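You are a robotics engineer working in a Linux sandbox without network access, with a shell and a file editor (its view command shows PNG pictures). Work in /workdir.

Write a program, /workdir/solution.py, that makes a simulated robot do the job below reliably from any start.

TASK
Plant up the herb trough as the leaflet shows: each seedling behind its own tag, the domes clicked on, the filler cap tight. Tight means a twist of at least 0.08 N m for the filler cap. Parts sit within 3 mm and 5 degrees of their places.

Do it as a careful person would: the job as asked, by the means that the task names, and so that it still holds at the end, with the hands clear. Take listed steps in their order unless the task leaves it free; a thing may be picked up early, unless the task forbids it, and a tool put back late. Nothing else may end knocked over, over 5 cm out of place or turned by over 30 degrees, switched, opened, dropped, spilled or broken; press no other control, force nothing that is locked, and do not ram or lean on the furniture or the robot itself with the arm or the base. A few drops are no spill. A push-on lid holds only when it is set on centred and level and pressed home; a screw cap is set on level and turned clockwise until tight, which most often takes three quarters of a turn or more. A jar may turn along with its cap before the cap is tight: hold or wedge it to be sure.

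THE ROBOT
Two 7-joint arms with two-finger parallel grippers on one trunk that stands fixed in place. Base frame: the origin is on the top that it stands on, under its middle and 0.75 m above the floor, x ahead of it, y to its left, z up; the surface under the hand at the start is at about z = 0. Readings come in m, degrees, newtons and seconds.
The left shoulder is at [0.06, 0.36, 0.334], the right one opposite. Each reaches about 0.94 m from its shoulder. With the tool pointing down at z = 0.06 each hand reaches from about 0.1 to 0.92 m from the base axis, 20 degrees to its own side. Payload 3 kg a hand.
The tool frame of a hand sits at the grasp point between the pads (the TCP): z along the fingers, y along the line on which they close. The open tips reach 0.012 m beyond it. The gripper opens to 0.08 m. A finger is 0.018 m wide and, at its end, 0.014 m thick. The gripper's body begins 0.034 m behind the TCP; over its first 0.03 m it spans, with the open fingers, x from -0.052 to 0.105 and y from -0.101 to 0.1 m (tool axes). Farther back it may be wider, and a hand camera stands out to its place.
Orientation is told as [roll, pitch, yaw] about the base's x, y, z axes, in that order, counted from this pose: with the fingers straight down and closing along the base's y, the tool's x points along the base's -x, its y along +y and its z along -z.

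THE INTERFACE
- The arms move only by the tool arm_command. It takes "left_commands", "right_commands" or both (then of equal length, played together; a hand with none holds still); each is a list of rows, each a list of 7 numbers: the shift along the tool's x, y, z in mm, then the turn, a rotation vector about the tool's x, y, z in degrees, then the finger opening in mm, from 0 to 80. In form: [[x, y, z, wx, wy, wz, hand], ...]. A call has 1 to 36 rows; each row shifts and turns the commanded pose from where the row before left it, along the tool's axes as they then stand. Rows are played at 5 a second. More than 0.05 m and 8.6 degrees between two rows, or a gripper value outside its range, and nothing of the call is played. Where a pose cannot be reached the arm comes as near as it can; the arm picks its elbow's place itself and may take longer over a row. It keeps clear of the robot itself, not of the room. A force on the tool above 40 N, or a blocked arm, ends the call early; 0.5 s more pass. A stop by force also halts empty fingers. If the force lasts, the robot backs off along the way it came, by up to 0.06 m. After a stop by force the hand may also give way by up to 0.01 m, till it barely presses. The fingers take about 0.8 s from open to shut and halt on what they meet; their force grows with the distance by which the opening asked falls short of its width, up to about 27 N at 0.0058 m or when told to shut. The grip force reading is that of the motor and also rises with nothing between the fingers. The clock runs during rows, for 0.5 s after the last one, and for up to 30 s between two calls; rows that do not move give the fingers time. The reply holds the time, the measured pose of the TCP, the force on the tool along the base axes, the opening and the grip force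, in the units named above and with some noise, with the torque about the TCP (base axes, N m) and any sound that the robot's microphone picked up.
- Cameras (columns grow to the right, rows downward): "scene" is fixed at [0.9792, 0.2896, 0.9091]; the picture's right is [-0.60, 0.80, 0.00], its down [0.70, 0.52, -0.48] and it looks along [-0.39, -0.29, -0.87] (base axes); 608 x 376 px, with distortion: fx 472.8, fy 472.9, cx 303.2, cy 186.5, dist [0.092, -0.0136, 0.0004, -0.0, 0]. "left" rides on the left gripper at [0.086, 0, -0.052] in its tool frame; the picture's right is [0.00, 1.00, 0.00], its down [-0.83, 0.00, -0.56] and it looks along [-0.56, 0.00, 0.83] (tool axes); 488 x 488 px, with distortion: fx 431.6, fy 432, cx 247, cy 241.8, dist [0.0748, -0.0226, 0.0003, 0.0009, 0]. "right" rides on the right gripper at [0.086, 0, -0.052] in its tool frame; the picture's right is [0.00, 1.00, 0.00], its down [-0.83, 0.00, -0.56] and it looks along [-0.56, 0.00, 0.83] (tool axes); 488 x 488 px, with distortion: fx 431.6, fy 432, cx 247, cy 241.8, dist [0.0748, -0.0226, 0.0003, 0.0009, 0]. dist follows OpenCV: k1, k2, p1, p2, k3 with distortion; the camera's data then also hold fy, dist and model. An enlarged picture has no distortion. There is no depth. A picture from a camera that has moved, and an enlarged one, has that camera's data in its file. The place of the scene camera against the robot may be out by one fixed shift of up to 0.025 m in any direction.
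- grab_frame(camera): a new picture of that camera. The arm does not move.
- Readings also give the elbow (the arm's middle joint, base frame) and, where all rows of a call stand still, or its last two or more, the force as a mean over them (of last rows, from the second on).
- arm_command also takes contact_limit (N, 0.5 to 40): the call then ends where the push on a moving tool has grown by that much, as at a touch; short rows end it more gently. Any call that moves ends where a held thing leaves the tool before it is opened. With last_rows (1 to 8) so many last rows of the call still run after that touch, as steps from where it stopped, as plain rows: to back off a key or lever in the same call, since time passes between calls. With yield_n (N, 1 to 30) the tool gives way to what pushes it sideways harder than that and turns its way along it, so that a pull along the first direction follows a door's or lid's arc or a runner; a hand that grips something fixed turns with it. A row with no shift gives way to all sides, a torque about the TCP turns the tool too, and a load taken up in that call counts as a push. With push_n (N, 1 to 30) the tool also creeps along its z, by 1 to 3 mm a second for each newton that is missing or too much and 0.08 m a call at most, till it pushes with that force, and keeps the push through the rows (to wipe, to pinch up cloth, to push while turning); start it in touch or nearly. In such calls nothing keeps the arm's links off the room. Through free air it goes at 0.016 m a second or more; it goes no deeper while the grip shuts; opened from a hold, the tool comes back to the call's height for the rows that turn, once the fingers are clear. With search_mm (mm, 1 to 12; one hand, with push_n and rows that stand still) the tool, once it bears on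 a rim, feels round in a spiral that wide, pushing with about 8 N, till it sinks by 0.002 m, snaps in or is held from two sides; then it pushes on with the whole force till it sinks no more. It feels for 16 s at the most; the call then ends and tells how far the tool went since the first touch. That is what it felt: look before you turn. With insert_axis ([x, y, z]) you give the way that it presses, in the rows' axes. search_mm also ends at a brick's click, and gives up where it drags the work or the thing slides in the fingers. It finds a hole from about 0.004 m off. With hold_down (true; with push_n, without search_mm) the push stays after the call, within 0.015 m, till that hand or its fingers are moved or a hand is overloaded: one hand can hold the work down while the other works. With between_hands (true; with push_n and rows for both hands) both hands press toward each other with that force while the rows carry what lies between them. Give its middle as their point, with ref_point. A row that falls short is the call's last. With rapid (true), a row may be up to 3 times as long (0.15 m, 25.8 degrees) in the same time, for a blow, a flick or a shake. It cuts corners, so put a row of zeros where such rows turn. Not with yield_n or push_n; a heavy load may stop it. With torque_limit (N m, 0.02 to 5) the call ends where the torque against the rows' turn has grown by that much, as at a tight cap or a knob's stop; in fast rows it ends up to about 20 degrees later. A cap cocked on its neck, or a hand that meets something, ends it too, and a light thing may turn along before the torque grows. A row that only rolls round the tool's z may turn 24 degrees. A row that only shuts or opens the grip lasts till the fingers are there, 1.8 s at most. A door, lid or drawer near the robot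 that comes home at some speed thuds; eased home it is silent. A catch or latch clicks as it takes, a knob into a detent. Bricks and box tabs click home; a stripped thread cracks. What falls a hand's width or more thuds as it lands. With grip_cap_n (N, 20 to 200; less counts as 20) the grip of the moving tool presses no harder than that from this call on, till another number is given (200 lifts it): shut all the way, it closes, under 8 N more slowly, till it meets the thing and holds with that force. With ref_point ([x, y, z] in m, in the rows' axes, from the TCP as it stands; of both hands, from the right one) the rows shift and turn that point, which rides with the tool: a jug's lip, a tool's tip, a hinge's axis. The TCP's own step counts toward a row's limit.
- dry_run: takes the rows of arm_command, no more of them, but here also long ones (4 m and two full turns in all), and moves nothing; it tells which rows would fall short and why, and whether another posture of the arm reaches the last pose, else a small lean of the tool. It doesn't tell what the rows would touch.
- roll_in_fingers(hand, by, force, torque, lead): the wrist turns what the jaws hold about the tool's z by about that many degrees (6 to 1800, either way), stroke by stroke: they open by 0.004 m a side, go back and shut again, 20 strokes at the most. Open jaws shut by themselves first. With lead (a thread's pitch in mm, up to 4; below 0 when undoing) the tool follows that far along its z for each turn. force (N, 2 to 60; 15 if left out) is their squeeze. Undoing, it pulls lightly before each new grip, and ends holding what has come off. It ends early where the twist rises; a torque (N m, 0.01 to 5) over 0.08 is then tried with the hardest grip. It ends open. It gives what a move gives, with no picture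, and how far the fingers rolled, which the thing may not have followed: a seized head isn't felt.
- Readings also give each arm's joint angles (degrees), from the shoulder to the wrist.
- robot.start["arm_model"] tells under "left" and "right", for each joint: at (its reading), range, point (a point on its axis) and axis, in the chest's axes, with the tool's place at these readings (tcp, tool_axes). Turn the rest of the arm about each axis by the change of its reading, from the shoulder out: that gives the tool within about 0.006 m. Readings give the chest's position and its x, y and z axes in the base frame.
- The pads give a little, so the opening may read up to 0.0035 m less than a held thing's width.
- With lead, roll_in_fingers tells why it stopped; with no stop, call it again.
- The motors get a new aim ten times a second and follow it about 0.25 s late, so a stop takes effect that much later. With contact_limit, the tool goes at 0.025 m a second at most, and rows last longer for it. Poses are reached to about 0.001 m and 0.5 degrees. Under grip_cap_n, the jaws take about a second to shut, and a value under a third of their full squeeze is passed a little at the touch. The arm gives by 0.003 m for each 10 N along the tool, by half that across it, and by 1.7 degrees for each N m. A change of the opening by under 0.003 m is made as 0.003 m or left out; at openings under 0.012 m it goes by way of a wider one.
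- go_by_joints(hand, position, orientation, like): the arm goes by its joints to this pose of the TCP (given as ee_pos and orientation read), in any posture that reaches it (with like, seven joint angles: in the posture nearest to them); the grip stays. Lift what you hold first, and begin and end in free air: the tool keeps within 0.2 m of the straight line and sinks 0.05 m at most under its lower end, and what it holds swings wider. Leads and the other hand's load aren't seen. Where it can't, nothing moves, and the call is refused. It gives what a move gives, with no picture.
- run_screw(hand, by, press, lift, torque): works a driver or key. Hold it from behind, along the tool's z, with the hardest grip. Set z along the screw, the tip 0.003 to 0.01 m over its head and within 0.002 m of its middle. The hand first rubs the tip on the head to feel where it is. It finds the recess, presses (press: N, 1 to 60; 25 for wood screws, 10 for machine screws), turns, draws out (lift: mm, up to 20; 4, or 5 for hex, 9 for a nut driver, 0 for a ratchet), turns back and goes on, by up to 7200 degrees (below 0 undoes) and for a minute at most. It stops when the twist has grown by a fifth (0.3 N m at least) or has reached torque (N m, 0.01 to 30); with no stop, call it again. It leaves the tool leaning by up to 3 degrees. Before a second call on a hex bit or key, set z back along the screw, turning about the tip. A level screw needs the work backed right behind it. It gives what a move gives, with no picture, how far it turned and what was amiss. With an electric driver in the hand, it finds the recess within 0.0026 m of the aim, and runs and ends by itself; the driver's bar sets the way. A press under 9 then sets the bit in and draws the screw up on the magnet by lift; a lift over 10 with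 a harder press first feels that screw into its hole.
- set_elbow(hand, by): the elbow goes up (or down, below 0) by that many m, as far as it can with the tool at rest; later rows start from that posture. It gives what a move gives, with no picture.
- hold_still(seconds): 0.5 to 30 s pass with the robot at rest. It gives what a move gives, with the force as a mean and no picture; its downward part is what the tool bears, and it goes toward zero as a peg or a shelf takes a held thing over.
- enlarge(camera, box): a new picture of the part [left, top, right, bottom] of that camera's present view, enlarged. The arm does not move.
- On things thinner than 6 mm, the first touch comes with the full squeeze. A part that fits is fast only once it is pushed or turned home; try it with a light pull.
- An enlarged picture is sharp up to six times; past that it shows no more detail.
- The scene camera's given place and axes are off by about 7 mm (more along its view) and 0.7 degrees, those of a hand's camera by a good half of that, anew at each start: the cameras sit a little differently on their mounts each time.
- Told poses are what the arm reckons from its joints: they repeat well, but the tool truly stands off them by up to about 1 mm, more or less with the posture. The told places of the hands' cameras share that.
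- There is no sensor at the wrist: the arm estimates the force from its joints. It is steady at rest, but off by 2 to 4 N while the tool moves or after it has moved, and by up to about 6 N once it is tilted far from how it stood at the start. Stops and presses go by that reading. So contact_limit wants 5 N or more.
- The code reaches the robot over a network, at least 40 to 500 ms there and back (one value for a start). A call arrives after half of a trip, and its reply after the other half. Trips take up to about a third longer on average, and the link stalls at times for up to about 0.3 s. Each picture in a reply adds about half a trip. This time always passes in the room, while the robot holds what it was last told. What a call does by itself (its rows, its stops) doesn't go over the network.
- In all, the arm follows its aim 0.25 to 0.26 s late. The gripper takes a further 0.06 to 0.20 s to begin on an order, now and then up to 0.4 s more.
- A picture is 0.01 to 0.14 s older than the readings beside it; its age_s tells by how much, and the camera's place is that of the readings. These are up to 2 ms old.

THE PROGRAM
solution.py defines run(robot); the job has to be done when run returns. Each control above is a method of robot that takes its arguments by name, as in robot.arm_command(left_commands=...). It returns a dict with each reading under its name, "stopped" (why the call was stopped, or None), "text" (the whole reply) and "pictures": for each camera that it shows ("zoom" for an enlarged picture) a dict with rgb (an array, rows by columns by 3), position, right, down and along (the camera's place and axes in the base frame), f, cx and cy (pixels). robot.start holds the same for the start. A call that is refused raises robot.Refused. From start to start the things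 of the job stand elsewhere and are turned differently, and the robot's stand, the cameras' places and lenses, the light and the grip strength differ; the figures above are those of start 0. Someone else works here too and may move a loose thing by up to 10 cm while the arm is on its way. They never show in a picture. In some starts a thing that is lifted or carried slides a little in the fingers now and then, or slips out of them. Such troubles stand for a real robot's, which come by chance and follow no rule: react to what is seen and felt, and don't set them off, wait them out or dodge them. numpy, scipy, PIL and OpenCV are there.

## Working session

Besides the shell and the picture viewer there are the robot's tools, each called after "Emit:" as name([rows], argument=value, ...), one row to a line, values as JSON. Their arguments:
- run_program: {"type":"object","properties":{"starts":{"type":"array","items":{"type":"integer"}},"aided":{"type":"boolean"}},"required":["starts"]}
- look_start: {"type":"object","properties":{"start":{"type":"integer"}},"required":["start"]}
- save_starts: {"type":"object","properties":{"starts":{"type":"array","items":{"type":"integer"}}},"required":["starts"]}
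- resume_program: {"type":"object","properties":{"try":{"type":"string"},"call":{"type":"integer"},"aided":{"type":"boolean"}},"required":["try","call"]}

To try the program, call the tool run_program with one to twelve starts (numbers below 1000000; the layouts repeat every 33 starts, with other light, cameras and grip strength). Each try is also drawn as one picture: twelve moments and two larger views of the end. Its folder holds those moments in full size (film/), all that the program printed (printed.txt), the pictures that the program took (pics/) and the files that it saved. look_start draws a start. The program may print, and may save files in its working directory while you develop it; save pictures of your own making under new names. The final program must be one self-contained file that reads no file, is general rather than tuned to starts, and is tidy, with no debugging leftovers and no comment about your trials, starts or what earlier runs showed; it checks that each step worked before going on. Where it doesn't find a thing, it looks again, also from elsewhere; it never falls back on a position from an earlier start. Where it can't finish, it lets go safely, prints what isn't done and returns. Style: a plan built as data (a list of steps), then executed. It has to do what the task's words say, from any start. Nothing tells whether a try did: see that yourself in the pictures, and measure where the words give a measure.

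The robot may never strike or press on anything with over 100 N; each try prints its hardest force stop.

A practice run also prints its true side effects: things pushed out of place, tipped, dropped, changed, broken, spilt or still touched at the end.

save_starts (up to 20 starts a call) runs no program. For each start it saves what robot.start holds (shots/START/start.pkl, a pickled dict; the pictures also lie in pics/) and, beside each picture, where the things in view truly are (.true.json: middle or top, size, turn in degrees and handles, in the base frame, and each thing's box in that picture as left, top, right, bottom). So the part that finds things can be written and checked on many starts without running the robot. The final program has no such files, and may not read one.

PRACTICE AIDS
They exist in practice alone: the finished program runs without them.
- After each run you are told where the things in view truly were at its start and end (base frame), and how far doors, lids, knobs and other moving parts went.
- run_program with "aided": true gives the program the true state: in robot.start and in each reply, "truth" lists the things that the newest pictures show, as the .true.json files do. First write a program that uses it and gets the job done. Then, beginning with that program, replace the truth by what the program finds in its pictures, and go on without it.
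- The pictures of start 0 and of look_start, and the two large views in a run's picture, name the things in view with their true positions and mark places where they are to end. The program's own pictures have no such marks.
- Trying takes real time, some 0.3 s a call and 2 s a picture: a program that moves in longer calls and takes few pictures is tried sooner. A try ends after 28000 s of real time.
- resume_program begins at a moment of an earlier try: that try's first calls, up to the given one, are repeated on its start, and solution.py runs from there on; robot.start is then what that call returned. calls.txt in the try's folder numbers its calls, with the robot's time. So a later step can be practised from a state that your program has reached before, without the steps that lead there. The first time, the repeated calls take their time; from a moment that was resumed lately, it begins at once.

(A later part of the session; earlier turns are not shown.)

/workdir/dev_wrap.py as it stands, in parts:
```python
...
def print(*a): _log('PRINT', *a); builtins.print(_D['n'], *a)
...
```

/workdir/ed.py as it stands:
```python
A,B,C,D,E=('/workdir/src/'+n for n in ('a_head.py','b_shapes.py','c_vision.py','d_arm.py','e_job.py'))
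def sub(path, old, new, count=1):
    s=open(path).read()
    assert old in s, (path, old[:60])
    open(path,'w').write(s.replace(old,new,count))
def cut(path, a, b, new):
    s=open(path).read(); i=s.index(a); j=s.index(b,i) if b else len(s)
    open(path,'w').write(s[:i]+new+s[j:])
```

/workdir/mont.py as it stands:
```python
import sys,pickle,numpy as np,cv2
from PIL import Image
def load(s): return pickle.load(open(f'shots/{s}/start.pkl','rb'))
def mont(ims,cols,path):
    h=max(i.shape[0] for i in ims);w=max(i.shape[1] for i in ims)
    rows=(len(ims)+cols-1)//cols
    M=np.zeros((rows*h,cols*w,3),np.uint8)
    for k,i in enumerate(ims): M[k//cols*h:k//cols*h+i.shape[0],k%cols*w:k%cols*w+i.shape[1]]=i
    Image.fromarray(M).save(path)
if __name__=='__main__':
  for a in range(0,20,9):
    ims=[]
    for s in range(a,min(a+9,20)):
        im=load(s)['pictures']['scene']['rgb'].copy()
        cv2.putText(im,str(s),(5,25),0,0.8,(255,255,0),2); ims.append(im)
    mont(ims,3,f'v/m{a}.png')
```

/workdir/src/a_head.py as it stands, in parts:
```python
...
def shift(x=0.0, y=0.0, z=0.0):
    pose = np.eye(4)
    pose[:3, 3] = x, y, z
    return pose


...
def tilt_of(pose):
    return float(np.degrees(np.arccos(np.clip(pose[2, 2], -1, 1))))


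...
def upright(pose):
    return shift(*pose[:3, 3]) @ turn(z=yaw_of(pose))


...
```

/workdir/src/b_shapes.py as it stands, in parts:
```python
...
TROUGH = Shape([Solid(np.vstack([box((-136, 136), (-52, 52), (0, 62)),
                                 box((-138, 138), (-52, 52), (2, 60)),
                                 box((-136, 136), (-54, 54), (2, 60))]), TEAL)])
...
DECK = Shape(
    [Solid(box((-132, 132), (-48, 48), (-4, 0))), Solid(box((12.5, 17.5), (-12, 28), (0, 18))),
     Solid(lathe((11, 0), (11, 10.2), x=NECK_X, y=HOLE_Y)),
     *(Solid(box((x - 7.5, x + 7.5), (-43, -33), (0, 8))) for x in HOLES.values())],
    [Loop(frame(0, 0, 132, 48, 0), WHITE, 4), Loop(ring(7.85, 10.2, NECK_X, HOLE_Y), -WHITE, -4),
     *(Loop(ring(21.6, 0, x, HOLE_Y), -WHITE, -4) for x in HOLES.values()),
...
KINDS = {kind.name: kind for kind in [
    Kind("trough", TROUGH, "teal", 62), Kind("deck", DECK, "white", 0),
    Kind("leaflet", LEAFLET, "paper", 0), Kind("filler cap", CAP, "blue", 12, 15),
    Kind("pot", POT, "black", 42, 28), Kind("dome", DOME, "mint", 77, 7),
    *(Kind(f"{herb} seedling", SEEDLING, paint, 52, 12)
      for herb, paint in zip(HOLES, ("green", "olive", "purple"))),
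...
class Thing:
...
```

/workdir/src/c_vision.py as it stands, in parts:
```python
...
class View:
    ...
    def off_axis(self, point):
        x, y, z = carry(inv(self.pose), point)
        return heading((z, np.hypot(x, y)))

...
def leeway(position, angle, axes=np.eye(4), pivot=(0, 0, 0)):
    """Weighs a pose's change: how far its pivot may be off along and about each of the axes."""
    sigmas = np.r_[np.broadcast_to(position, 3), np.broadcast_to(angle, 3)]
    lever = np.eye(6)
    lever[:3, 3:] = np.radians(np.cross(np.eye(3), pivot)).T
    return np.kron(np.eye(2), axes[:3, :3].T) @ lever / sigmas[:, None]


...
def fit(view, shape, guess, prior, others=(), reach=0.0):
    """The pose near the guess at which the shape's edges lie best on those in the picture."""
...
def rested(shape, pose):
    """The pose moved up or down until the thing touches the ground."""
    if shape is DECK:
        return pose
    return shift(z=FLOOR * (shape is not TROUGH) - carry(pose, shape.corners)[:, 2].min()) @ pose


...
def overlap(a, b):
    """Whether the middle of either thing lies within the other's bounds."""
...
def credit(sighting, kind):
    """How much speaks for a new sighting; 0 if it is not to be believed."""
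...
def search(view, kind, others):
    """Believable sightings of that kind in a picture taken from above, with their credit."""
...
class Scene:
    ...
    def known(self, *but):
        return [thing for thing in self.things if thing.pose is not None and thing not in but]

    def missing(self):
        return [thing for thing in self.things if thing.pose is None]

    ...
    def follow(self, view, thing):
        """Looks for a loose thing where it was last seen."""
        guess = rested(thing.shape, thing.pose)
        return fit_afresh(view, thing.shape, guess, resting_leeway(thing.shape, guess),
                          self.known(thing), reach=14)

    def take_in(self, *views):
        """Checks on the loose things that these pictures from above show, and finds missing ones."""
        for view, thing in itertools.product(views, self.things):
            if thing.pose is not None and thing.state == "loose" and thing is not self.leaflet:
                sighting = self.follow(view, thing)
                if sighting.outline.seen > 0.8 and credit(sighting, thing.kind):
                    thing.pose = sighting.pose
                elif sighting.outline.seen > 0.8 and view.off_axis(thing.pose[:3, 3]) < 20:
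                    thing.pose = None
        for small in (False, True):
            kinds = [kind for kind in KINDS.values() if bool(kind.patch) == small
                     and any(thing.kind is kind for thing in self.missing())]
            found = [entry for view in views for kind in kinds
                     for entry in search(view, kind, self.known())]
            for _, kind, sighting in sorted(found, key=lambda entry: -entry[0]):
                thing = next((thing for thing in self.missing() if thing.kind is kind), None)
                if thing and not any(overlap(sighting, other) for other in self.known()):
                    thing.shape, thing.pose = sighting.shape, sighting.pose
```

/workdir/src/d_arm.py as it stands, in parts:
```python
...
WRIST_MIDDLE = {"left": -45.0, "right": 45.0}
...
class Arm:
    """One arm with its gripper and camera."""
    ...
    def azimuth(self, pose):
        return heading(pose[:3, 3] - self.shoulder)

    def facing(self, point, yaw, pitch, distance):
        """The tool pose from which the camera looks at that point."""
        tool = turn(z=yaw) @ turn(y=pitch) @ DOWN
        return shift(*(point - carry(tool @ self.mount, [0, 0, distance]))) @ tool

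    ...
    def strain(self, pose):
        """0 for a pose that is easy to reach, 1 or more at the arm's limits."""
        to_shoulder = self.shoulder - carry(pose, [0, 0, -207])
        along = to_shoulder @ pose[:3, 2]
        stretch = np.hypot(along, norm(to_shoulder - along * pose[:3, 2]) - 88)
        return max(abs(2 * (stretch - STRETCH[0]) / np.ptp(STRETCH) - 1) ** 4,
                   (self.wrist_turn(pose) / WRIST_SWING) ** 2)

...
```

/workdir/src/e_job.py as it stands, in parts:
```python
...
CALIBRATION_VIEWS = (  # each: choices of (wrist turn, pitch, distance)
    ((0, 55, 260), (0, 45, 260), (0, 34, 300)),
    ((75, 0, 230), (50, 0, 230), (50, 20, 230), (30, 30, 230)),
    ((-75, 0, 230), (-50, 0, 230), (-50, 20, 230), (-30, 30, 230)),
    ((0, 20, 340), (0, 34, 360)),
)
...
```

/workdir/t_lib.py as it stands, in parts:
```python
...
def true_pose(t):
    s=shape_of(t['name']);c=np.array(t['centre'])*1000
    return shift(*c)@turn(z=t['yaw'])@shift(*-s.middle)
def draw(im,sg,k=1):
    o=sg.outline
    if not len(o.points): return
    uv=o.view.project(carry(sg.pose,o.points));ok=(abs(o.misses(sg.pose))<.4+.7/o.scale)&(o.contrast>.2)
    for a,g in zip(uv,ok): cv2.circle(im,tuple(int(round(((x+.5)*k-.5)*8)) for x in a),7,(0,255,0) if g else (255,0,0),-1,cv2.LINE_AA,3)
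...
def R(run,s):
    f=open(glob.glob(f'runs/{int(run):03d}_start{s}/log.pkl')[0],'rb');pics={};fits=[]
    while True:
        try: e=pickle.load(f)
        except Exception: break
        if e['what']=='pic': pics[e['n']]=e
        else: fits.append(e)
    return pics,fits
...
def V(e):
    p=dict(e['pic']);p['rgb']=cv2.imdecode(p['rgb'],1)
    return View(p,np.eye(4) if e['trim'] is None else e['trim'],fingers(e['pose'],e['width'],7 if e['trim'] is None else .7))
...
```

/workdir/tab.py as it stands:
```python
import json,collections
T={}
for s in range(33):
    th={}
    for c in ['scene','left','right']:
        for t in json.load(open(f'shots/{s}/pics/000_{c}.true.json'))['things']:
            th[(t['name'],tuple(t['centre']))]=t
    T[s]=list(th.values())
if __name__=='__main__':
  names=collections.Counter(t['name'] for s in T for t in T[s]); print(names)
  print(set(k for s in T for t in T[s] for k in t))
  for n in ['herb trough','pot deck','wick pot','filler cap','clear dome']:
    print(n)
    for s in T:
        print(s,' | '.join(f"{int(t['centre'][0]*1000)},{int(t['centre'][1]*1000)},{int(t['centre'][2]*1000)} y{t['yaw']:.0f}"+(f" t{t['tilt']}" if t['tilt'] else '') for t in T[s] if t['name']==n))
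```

View /workdir/v/a.png

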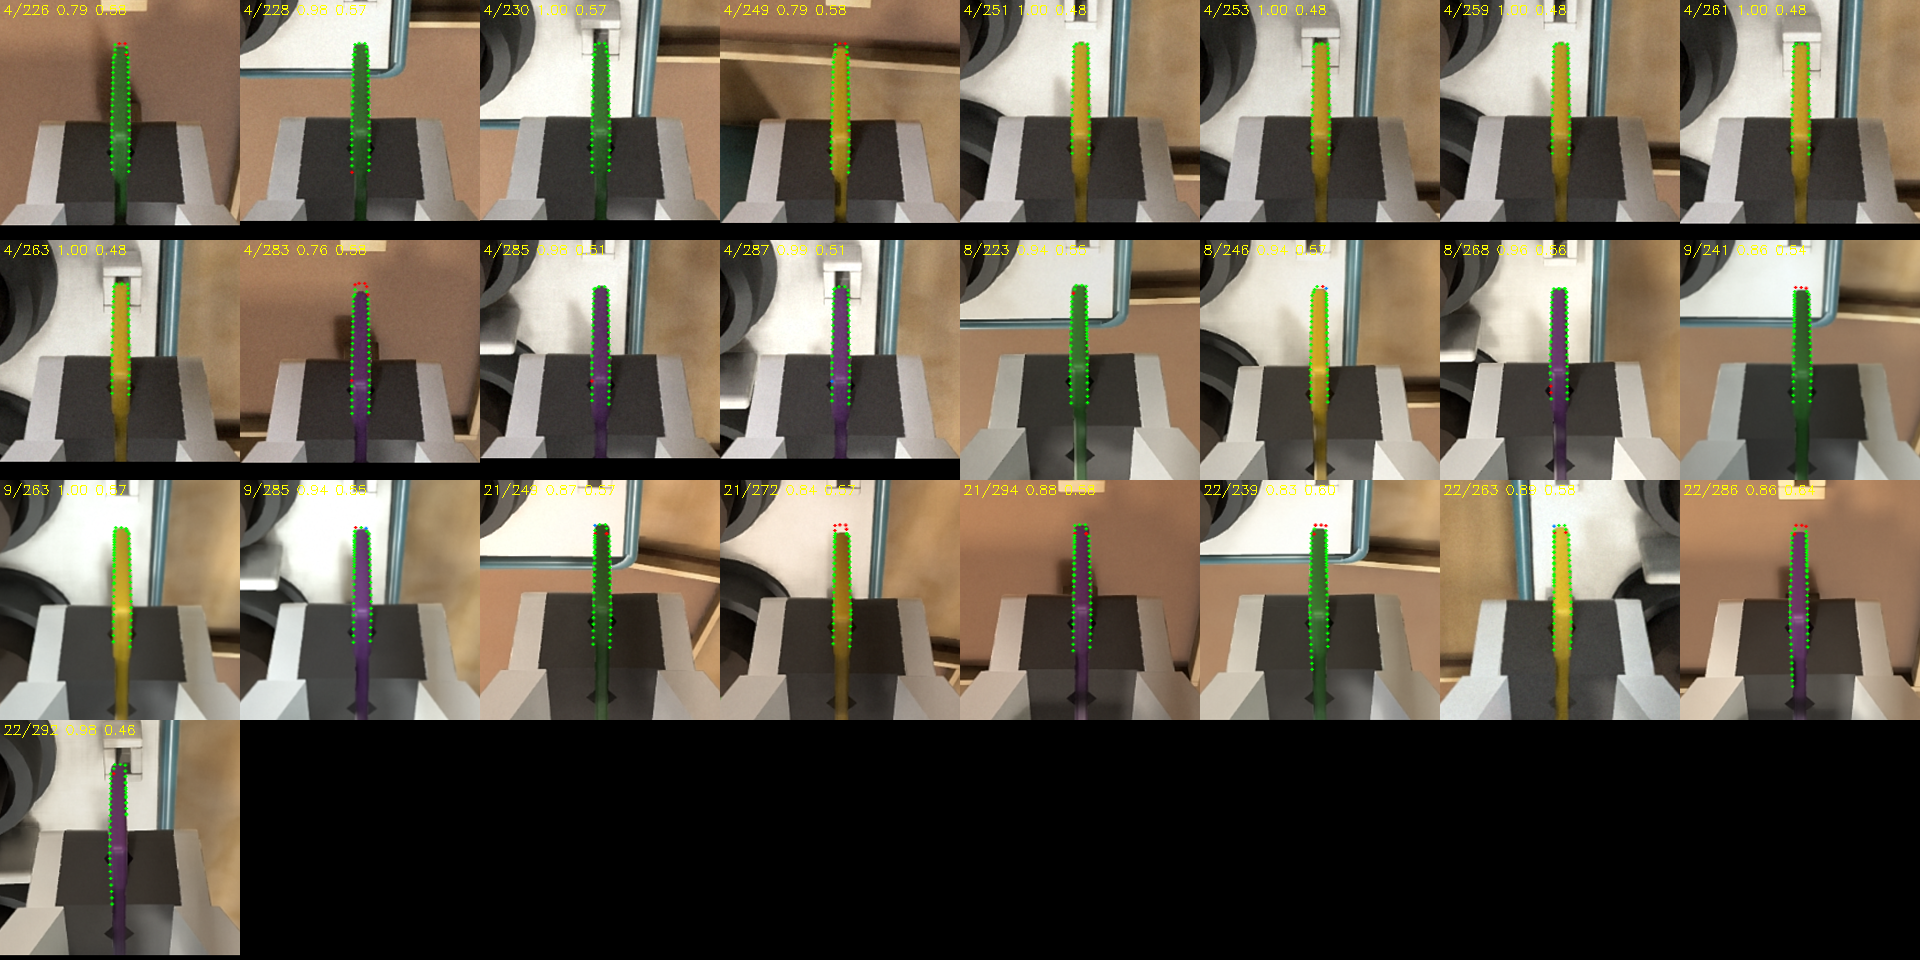

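```bash
cd /workdir && cat > t13.py <<'E'
from t_lib import *
ims=[]
for s in (0,4,8,9,13,21,22):
    pics,fits=R(22,s)
    ns=[n for n,e in pics.items() if e['things'][1][3]=='held'][1:3]
    for n in ns:
        e=pics[n];v=V(e);deck=Thing(None,DECK,e['things'][1][2]);g=e['things'][0][2]
        sg=fit(v,TROUGH,g,leeway((3,3,.2),(.1,.1,1)),[deck],reach=7)
        bad=[fit(v,TROUGH,shift(*d)@g,leeway((3,3,.2),(.1,.1,1)),[deck],reach=7).score for d in ((20,0),(-20,0),(0,20),(0,-20),(40,40))]
        print(s,n,round(sg.score,2),round(sg.outline.seen,2),(sg.pose-g)[:3,3],np.array(bad))
        im=v.picture['rgb'].copy();draw(im,sg);ims.append(cv2.resize(im,(280,280),interpolation=cv2.INTER_AREA))
mont(ims,7,'v/a.png')
for s in range(33):
    st=load(s);arm=Arm(types.SimpleNamespace(start={**st,'stopped':None}),'left')
    P=true_pose([t for t in T[s] if t['name']=='herb trough'][0])@shift(z=60);out=[]
    for d in((0,0),(70,-70),(0,-100)):
        Q=shift(*d)@P;middle=arm.azimuth(Q)+WRIST_MIDDLE['left']/3
        out.append([next((i for i,(y,*r) in enumerate(ch) if arm.strain(arm.facing(Q[:3,3],middle+y,*r))<.9),None) for ch in CALIBRATION_VIEWS])
    if any(x!=0 for x in out[0]+out[2]): print(s,P[:2,3],out)
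E
python t13.py
```

```text
0 46 0.03 0.18 [ 4.48 -1.58  0.01] [0.   0.   0.   0.02 0.73]
0 48 0.0 0.16 [ 5.42 -1.88  0.01] [0. 0. 0. 0. 0.]
4 38 0.04 0.2 [ 5.23 -0.25  0.01] [0.   0.   0.04 0.04 0.23]
4 40 0.01 0.17 [ 4.8  -0.2   0.01] [0.   0.   0.01 0.01 0.  ]
8 38 0.03 0.18 [ 4.95 -0.92  0.01] [0.   0.   0.01 0.03 0.32]
8 40 0.0 0.15 [ 4.57 -0.79  0.01] [0. 0. 0. 0. 0.]
9 56 0.21 0.18 [-2.01 -0.22  0.  ] [0.   0.37 0.2  0.16 0.  ]
9 58 0.17 0.15 [-2.43 -0.26  0.  ] [0.   0.15 0.19 0.18 0.  ]
13 56 0.0 0.18 [3.23 0.54 0.  ] [0.01 0.   0.   0.   0.07]
13 58 0.0 0.16 [4.14 0.69 0.01] [0. 0. 0. 0. 0.]
21 38 0.0 0.17 [3.49 0.37 0.  ] [0. 0. 0. 0. 0.]
21 40 0.0 0.15 [4.19 0.47 0.01] [0. 0. 0. 0. 0.]
22 39 0.05 0.19 [4.99 0.06 0.01] [0.   0.   0.05 0.06 0.53]
22 41 0.02 0.17 [5.02 0.12 0.01] [0.   0.   0.02 0.02 0.41]
0 [539. -67.] [[None, 0, 0, 0], [None, 0, 0, None], [None, 0, 0, None]]
1 [511. -12.] [[2, 0, 0, 0], [None, 0, 0, 0], [None, 0, 0, 0]]
2 [494.  -6.] [[2, 0, 0, 0], [None, 0, 0, 0], [None, 0, 0, 0]]
3 [456. -47.] [[2, 0, 0, 0], [None, 0, 0, 0], [None, 0, 0, 0]]
4 [514. -45.] [[None, 0, 0, 0], [None, 0, 0, 0], [None, 0, 0, 0]]
5 [551. -99.] [[None, 0, 0, 0], [None, 0, 0, None], [None, 0, 0, None]]
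6 [510. -76.] [[None, 0, 0, 0], [None, 0, 0, None], [None, 0, 0, 0]]
7 [489.   3.] [[2, 0, 0, 0], [None, 0, 0, 0], [None, 0, 0, 0]]
8 [544. -35.] [[None, 0, 0, 0], [None, 0, 0, None], [None, 0, 0, 0]]
9 [514. -24.] [[2, 0, 0, 0], [None, 0, 0, 0], [None, 0, 0, 0]]
10 [556. -93.] [[None, 0, 0, 0], [None, 0, 0, None], [None, 0, 0, None]]
11 [514. -75.] [[None, 0, 0, 0], [None, 0, 0, None], [None, 0, 0, 0]]
12 [503. -52.] [[2, 0, 0, 0], [None, 0, 0, 0], [None, 0, 0, 0]]
13 [ 551. -233.] [[None, 0, 0, None], [None, None, None, None], [None, None, None, None]]
14 [ 508. -121.] [[None, 0, 0, 0], [None, 0, 0, None], [None, 0, 0, None]]
15 [ 544. -108.] [[None, 0, 0, 0], [None, 0, 0, None], [None, 0, 0, None]]
16 [525.  12.] [[2, 0, 0, 0], [None, 0, 0, 0], [None, 0, 0, 0]]
17 [526. -58.] [[None, 0, 0, 0], [None, 0, 0, None], [None, 0, 0, 0]]
18 [518. -46.] [[None, 0, 0, 0], [None, 0, 0, None], [None, 0, 0, 0]]
19 [522. -30.] [[2, 0, 0, 0], [None, 0, 0, 0], [None, 0, 0, 0]]
20 [542. -95.] [[None, 0, 0, 0], [None, 0, 0, None], [None, 0, 0, None]]
21 [513. -85.] [[None, 0, 0, 0], [None, 0, 0, None], [None, 0, 0, 0]]
22 [ 525. -154.] [[None, 0, 0, 0], [None, 0, 1, None], [None, 0, 0, None]]
23 [503. -65.] [[None, 0, 0, 0], [None, 0, 0, None], [None, 0, 0, 0]]
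24 [513. -56.] [[None, 0, 0, 0], [None, 0, 0, None], [None, 0, 0, 0]]
25 [525.  -8.] [[2, 0, 0, 0], [None, 0, 0, 0], [None, 0, 0, 0]]
26 [525. -67.] [[None, 0, 0, 0], [None, 0, 0, None], [None, 0, 0, 0]]
27 [498.  43.] [[1, 0, 0, 0], [None, 0, 0, 0], [2, 0, 0, 0]]
28 [539. -24.] [[None, 0, 0, 0], [None, 0, 0, None], [None, 0, 0, 0]]
29 [541. -44.] [[None, 0, 0, 0], [None, 0, 0, None], [None, 0, 0, 0]]
30 [469.  14.] [[1, 0, 0, 0], [None, 0, 0, 0], [2, 0, 0, 0]]
31 [526. -14.] [[2, 0, 0, 0], [None, 0, 0, 0], [None, 0, 0, 0]]
32 [508. -85.] [[None, 0, 0, 0], [None, 0, 0, None], [None, 0, 0, 0]]
```

View /workdir/v/a.png

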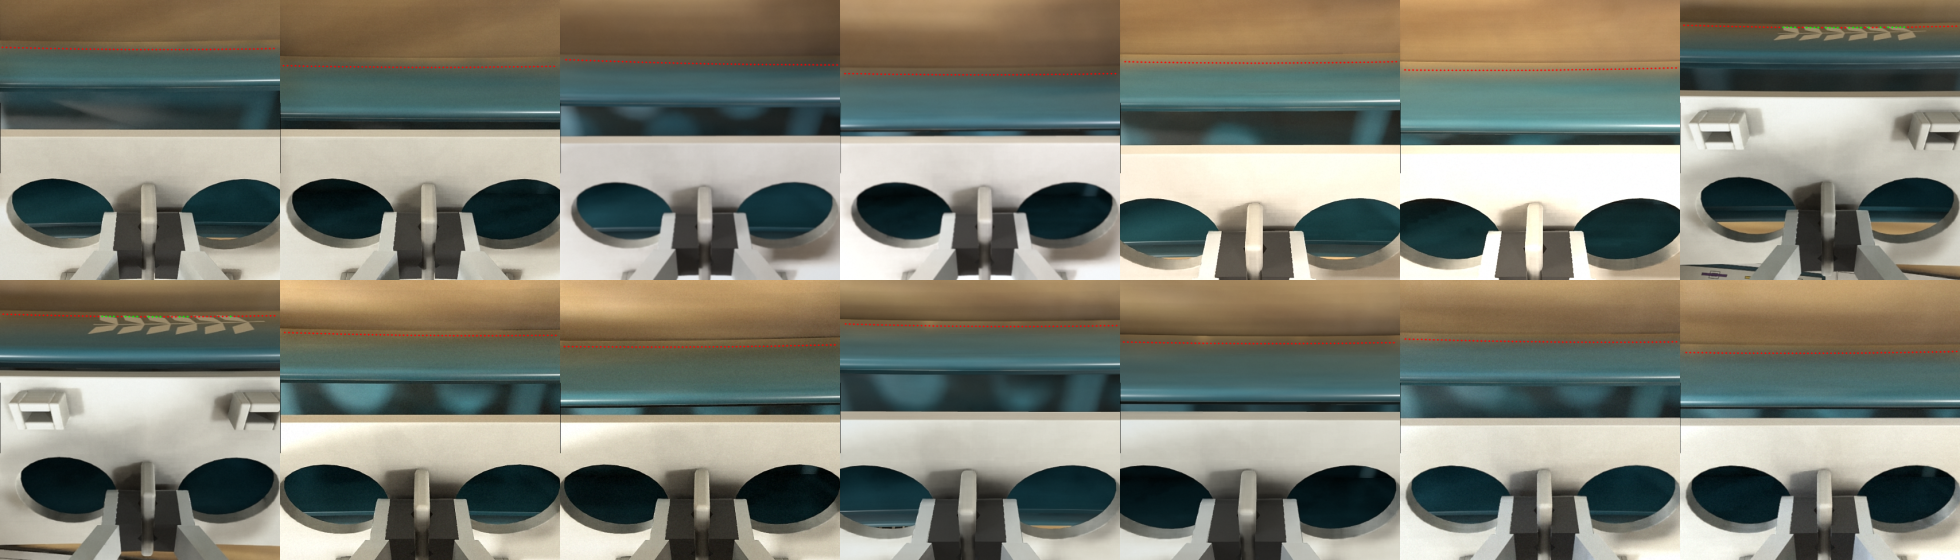

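```bash
cd /workdir && cp -r src src_022 && python - <<'E'
from ed import *
sub(C,'''    """The pose moved up or down until the thing touches the ground."""
    if shape is DECK:
        return pose
''','''    """The pose set straight if it nearly is, and moved until the thing touches the ground."""
    if shape is DECK:
        return pose
    pose = upright(pose) if tilt_of(pose) < 10 else pose
''')
cut(C,'    def take_in(self, *views):',None,'''    def take_in(self, *views):
        """Checks on the loose things that these pictures show, and finds missing ones."""
        seen = set()
        for view, thing in itertools.product(views, self.things):
            if thing.pose is not None and thing.state == "loose" and thing is not self.leaflet:
                sighting = self.follow(view, thing)
                if sighting.outline.seen > 0.8 and credit(sighting, thing.kind):
                    thing.pose = sighting.pose
                    seen.add(thing)
                elif sighting.outline.seen > 0.8 and view.off_axis(thing.pose[:3, 3]) < 20:
                    thing.pose = None
        for small in (False, True):
            kinds = [kind for kind in KINDS.values() if bool(kind.patch) == small
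                     and any(thing.kind is kind for thing in self.missing())]
            found = [entry for view in views for kind in kinds
                     for entry in search(view, kind, self.known())]
            for _, kind, sighting in sorted(found, key=lambda entry: -entry[0]):
                thing = next((thing for thing in self.missing() if thing.kind is kind), None)
                if thing and not any(overlap(sighting, other) for other in self.known()):
                    thing.shape, thing.pose = sighting.shape, sighting.pose
                    seen.add(thing)
        return seen
''')
E
awk '/^STEP 0 /,/^STEP 1 /' runs/022_start2/log.txt | grep -v "^>" | sed 's/  */ /g; s/\[ /[/g; s/ \]/]/g' | cut -c1-160 | sed -n '38,75p'; python - <<'E'
import cv2,glob
from mont import mont
f=sorted(glob.glob('/workdir/runs/022_start2/film/*'));print([x.split('/')[-1] for x in f])
E
```

```text
 fit 43 trough 0.76 1.00 n152 [494.7 -9.5 0.5] y97.1 l[-0. 0.] d [-0. 0.1 -0.1] ERR [0.7 -3.5 0.5] ty97 tt0
 fit 43 trough 0.59 1.00 n148 [494.2 -5.9 -7.9] y96.3 l[-0. -0.] d [0. -0. 0.] ERR [0.2 0.1 -7.9] ty97 tt0
 44 dry every row is in reach
 45 dry every row is in reach
 46 arm_ r 19 [481.8 -374.2 87.7] [0.3 -1.8 6.8] F [0.9 0.2 -0.8] w30.0 g0.1 
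 fit 47 deck 1.00 0.47 n278 [473.2 -360.9 18.2] y-82.8 l[0.2 -2.] d [0.3 0.2 -0.3] ERR [-0. 0.1 1.2] ty-83 tt2
 fit 47 deck 1.00 0.47 n278 [473.2 -360.9 18.2] y-82.8 l[0.2 -2.] d [5.3 2. -7.5] ERR [-0. 0.1 1.2] ty-83 tt2
 fit 47 deck 1.00 0.47 n278 [473.2 -360.9 18.2] y-82.8 l[0.2 -2.] d [-4.8 -1.6 6.9] ERR [-0. 0.1 1.2] ty-83 tt2
 fit 47 deck 1.00 0.47 n278 [473.2 -360.9 18.2] y-82.8 l[0.2 -2.] d [0. -0. -0.] ERR [-0. 0.1 1.2] ty-83 tt2
 fit 47 deck 1.00 0.47 n278 [473.2 -360.9 18.2] y-82.8 l[0.2 -2.] d [0. 0. -0.] ERR [-0. 0.1 1.2] ty-83 tt2
 fit 47 deck 1.00 0.47 n278 [473.2 -360.9 18.2] y-82.8 l[0.2 -2.] d [-0. -0. 0.] ERR [-0. 0.1 1.2] ty-83 tt2
 48 arm_ r 8 {'contact_limit': 8} [481.5 -375.3 56.8] [-0.4 -1.8 7.3] F [0.8 0.7 1.3] w30.0 g0.1 
 fit 49 deck 1.00 0.38 n272 [473. -360.8 18.4] y-82.8 l[0.2 -2.] d [-0.2 0.1 0.1] ERR [-0.3 0.2 1.3] ty-83 tt2
 fit 49 deck 1.00 0.38 n272 [473. -360.8 18.4] y-82.8 l[0.2 -2.] d [5.9 2.4 -6.1] ERR [-0.3 0.2 1.4] ty-83 tt2
 fit 49 deck 1.00 0.38 n271 [473. -360.8 18.3] y-82.8 l[0.2 -2.] d [-6.3 -2.1 6.4] ERR [-0.3 0.2 1.3] ty-83 tt2
 fit 49 deck 1.00 0.38 n272 [473. -360.8 18.4] y-82.8 l[0.2 -2.] d [-0. -0. 0.] ERR [-0.3 0.2 1.3] ty-83 tt2
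 fit 49 deck 1.00 0.38 n272 [473. -360.8 18.4] y-82.8 l[0.2 -2.] d [0. 0. -0.] ERR [-0.3 0.2 1.3] ty-83 tt2
 fit 49 deck 1.00 0.38 n272 [473. -360.8 18.4] y-82.8 l[0.2 -2.] d [-0. -0. 0.] ERR [-0.3 0.2 1.3] ty-83 tt2
 50 arm_ r 7 {'contact_limit': 8} [482.3 -374.7 32.4] [0. -2.1 7.3] F [1.2 -0.1 -0.9] w30.0 g0.1 
 51 arm_ r 3 [482.3 -374.7 32.5] [0. -2.1 7.3] F [1. 0.1 -0.5] w4.8 g33.1 
 52 arm_ r 6 {'contact_limit': 30} [482.5 -375. 54.7] [0. -2.1 7.4] F [0.4 -1.7 -2.8] w4.8 g33.4 
 53 arm_ r 3 [482.2 -374.9 77.7] [0. -2.1 7.3] F [1.6 -1.5 -2.] w4.8 g32.8 
 held 54 ERR [-0.5 0. 0.3] ty-83 tt2
 fit 54 deck 0.76 0.21 n183 [472.7 -360.8 63.2] y-82.8 l[0.1 -2.] d [-0.1 0.1 -0.1] ERR [-0.6 0.2 0.2] ty-83 tt2
 fit 54 deck 0.07 0.20 n169 [476.3 -360.6 62.9] y-82.6 l[2. -16.3] d [-0.3 -0.1 1.1] ERR [1.4 0.2 -0.4] ty-83 tt2
 fit 54 deck 0.76 0.21 n182 [472.7 -360.8 63.3] y-82.7 l[0.2 -2.2] d [-1.1 0. 0.5] ERR [-0.6 0.2 0.3] ty-83 tt2
 fit 54 deck 0.76 0.21 n183 [472.7 -360.8 63.2] y-82.8 l[0.1 -2.] d [-0.1 0.1 -0.] ERR [-0.6 0.2 0.2] ty-83 tt2
 55 arm_ r 36 [482.9 -124.2 101.9] [-0.3 0.4 125.5] F [1.7 -1.6 -1.3] w0.0 g24.9 stopped in row 23 (right hand): the held thing left the tool; the commanded pos
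PRINT deck: stopped in row 23 (right hand): the held thing left the tool; the commanded pose is now the measured one
 56 arm_ r 4 [482.9 -124. 151.3] [-0.3 0.3 125.4] F [2.7 -0.5 -1.3] w0.0 g24.5 
 held 57 ERR [-5. 65.9 116.7] ty-4 tt4
 58 arm_ r 3 [482.9 -123.9 151.2] [-0.3 0.3 125.4] F [2.6 -0.5 -1.4] w30.0 g0.0 
 59 arm_ r 4 [482.8 -123.7 211.5] [-0.3 0.3 125.4] F [-0.4 0.1 -1.4] w30.0 g0.1 
 60 arm_ r 29 [511.7 -119.9 239.1] [-0.3 34. 27.7] F [-0.6 0.6 -0.7] w30.0 g0.1 
 scene trough [494.3 -5.8 0.] y97.1 l[-0. 0.]
 scene deck [475.3 -139.3 137.2] y35.3 l[-0. -0.5]
 missing ['basil tag', 'red kale tag']
 62 arm_ r 9 [526.4 19.8 288.1] [0.1 34.2 39.3] F [0.3 0.5 -1.] w30.0 g0.1 
['00_0s.png', '01_12s.png', '02_52s.png', '03_66s.png', '04_81s.png', '05_99s.png', '06_118s.png', '07_137s.png', '08_152s.png', '09_173s.png', '10_196s.png', '11_216s.png']
```

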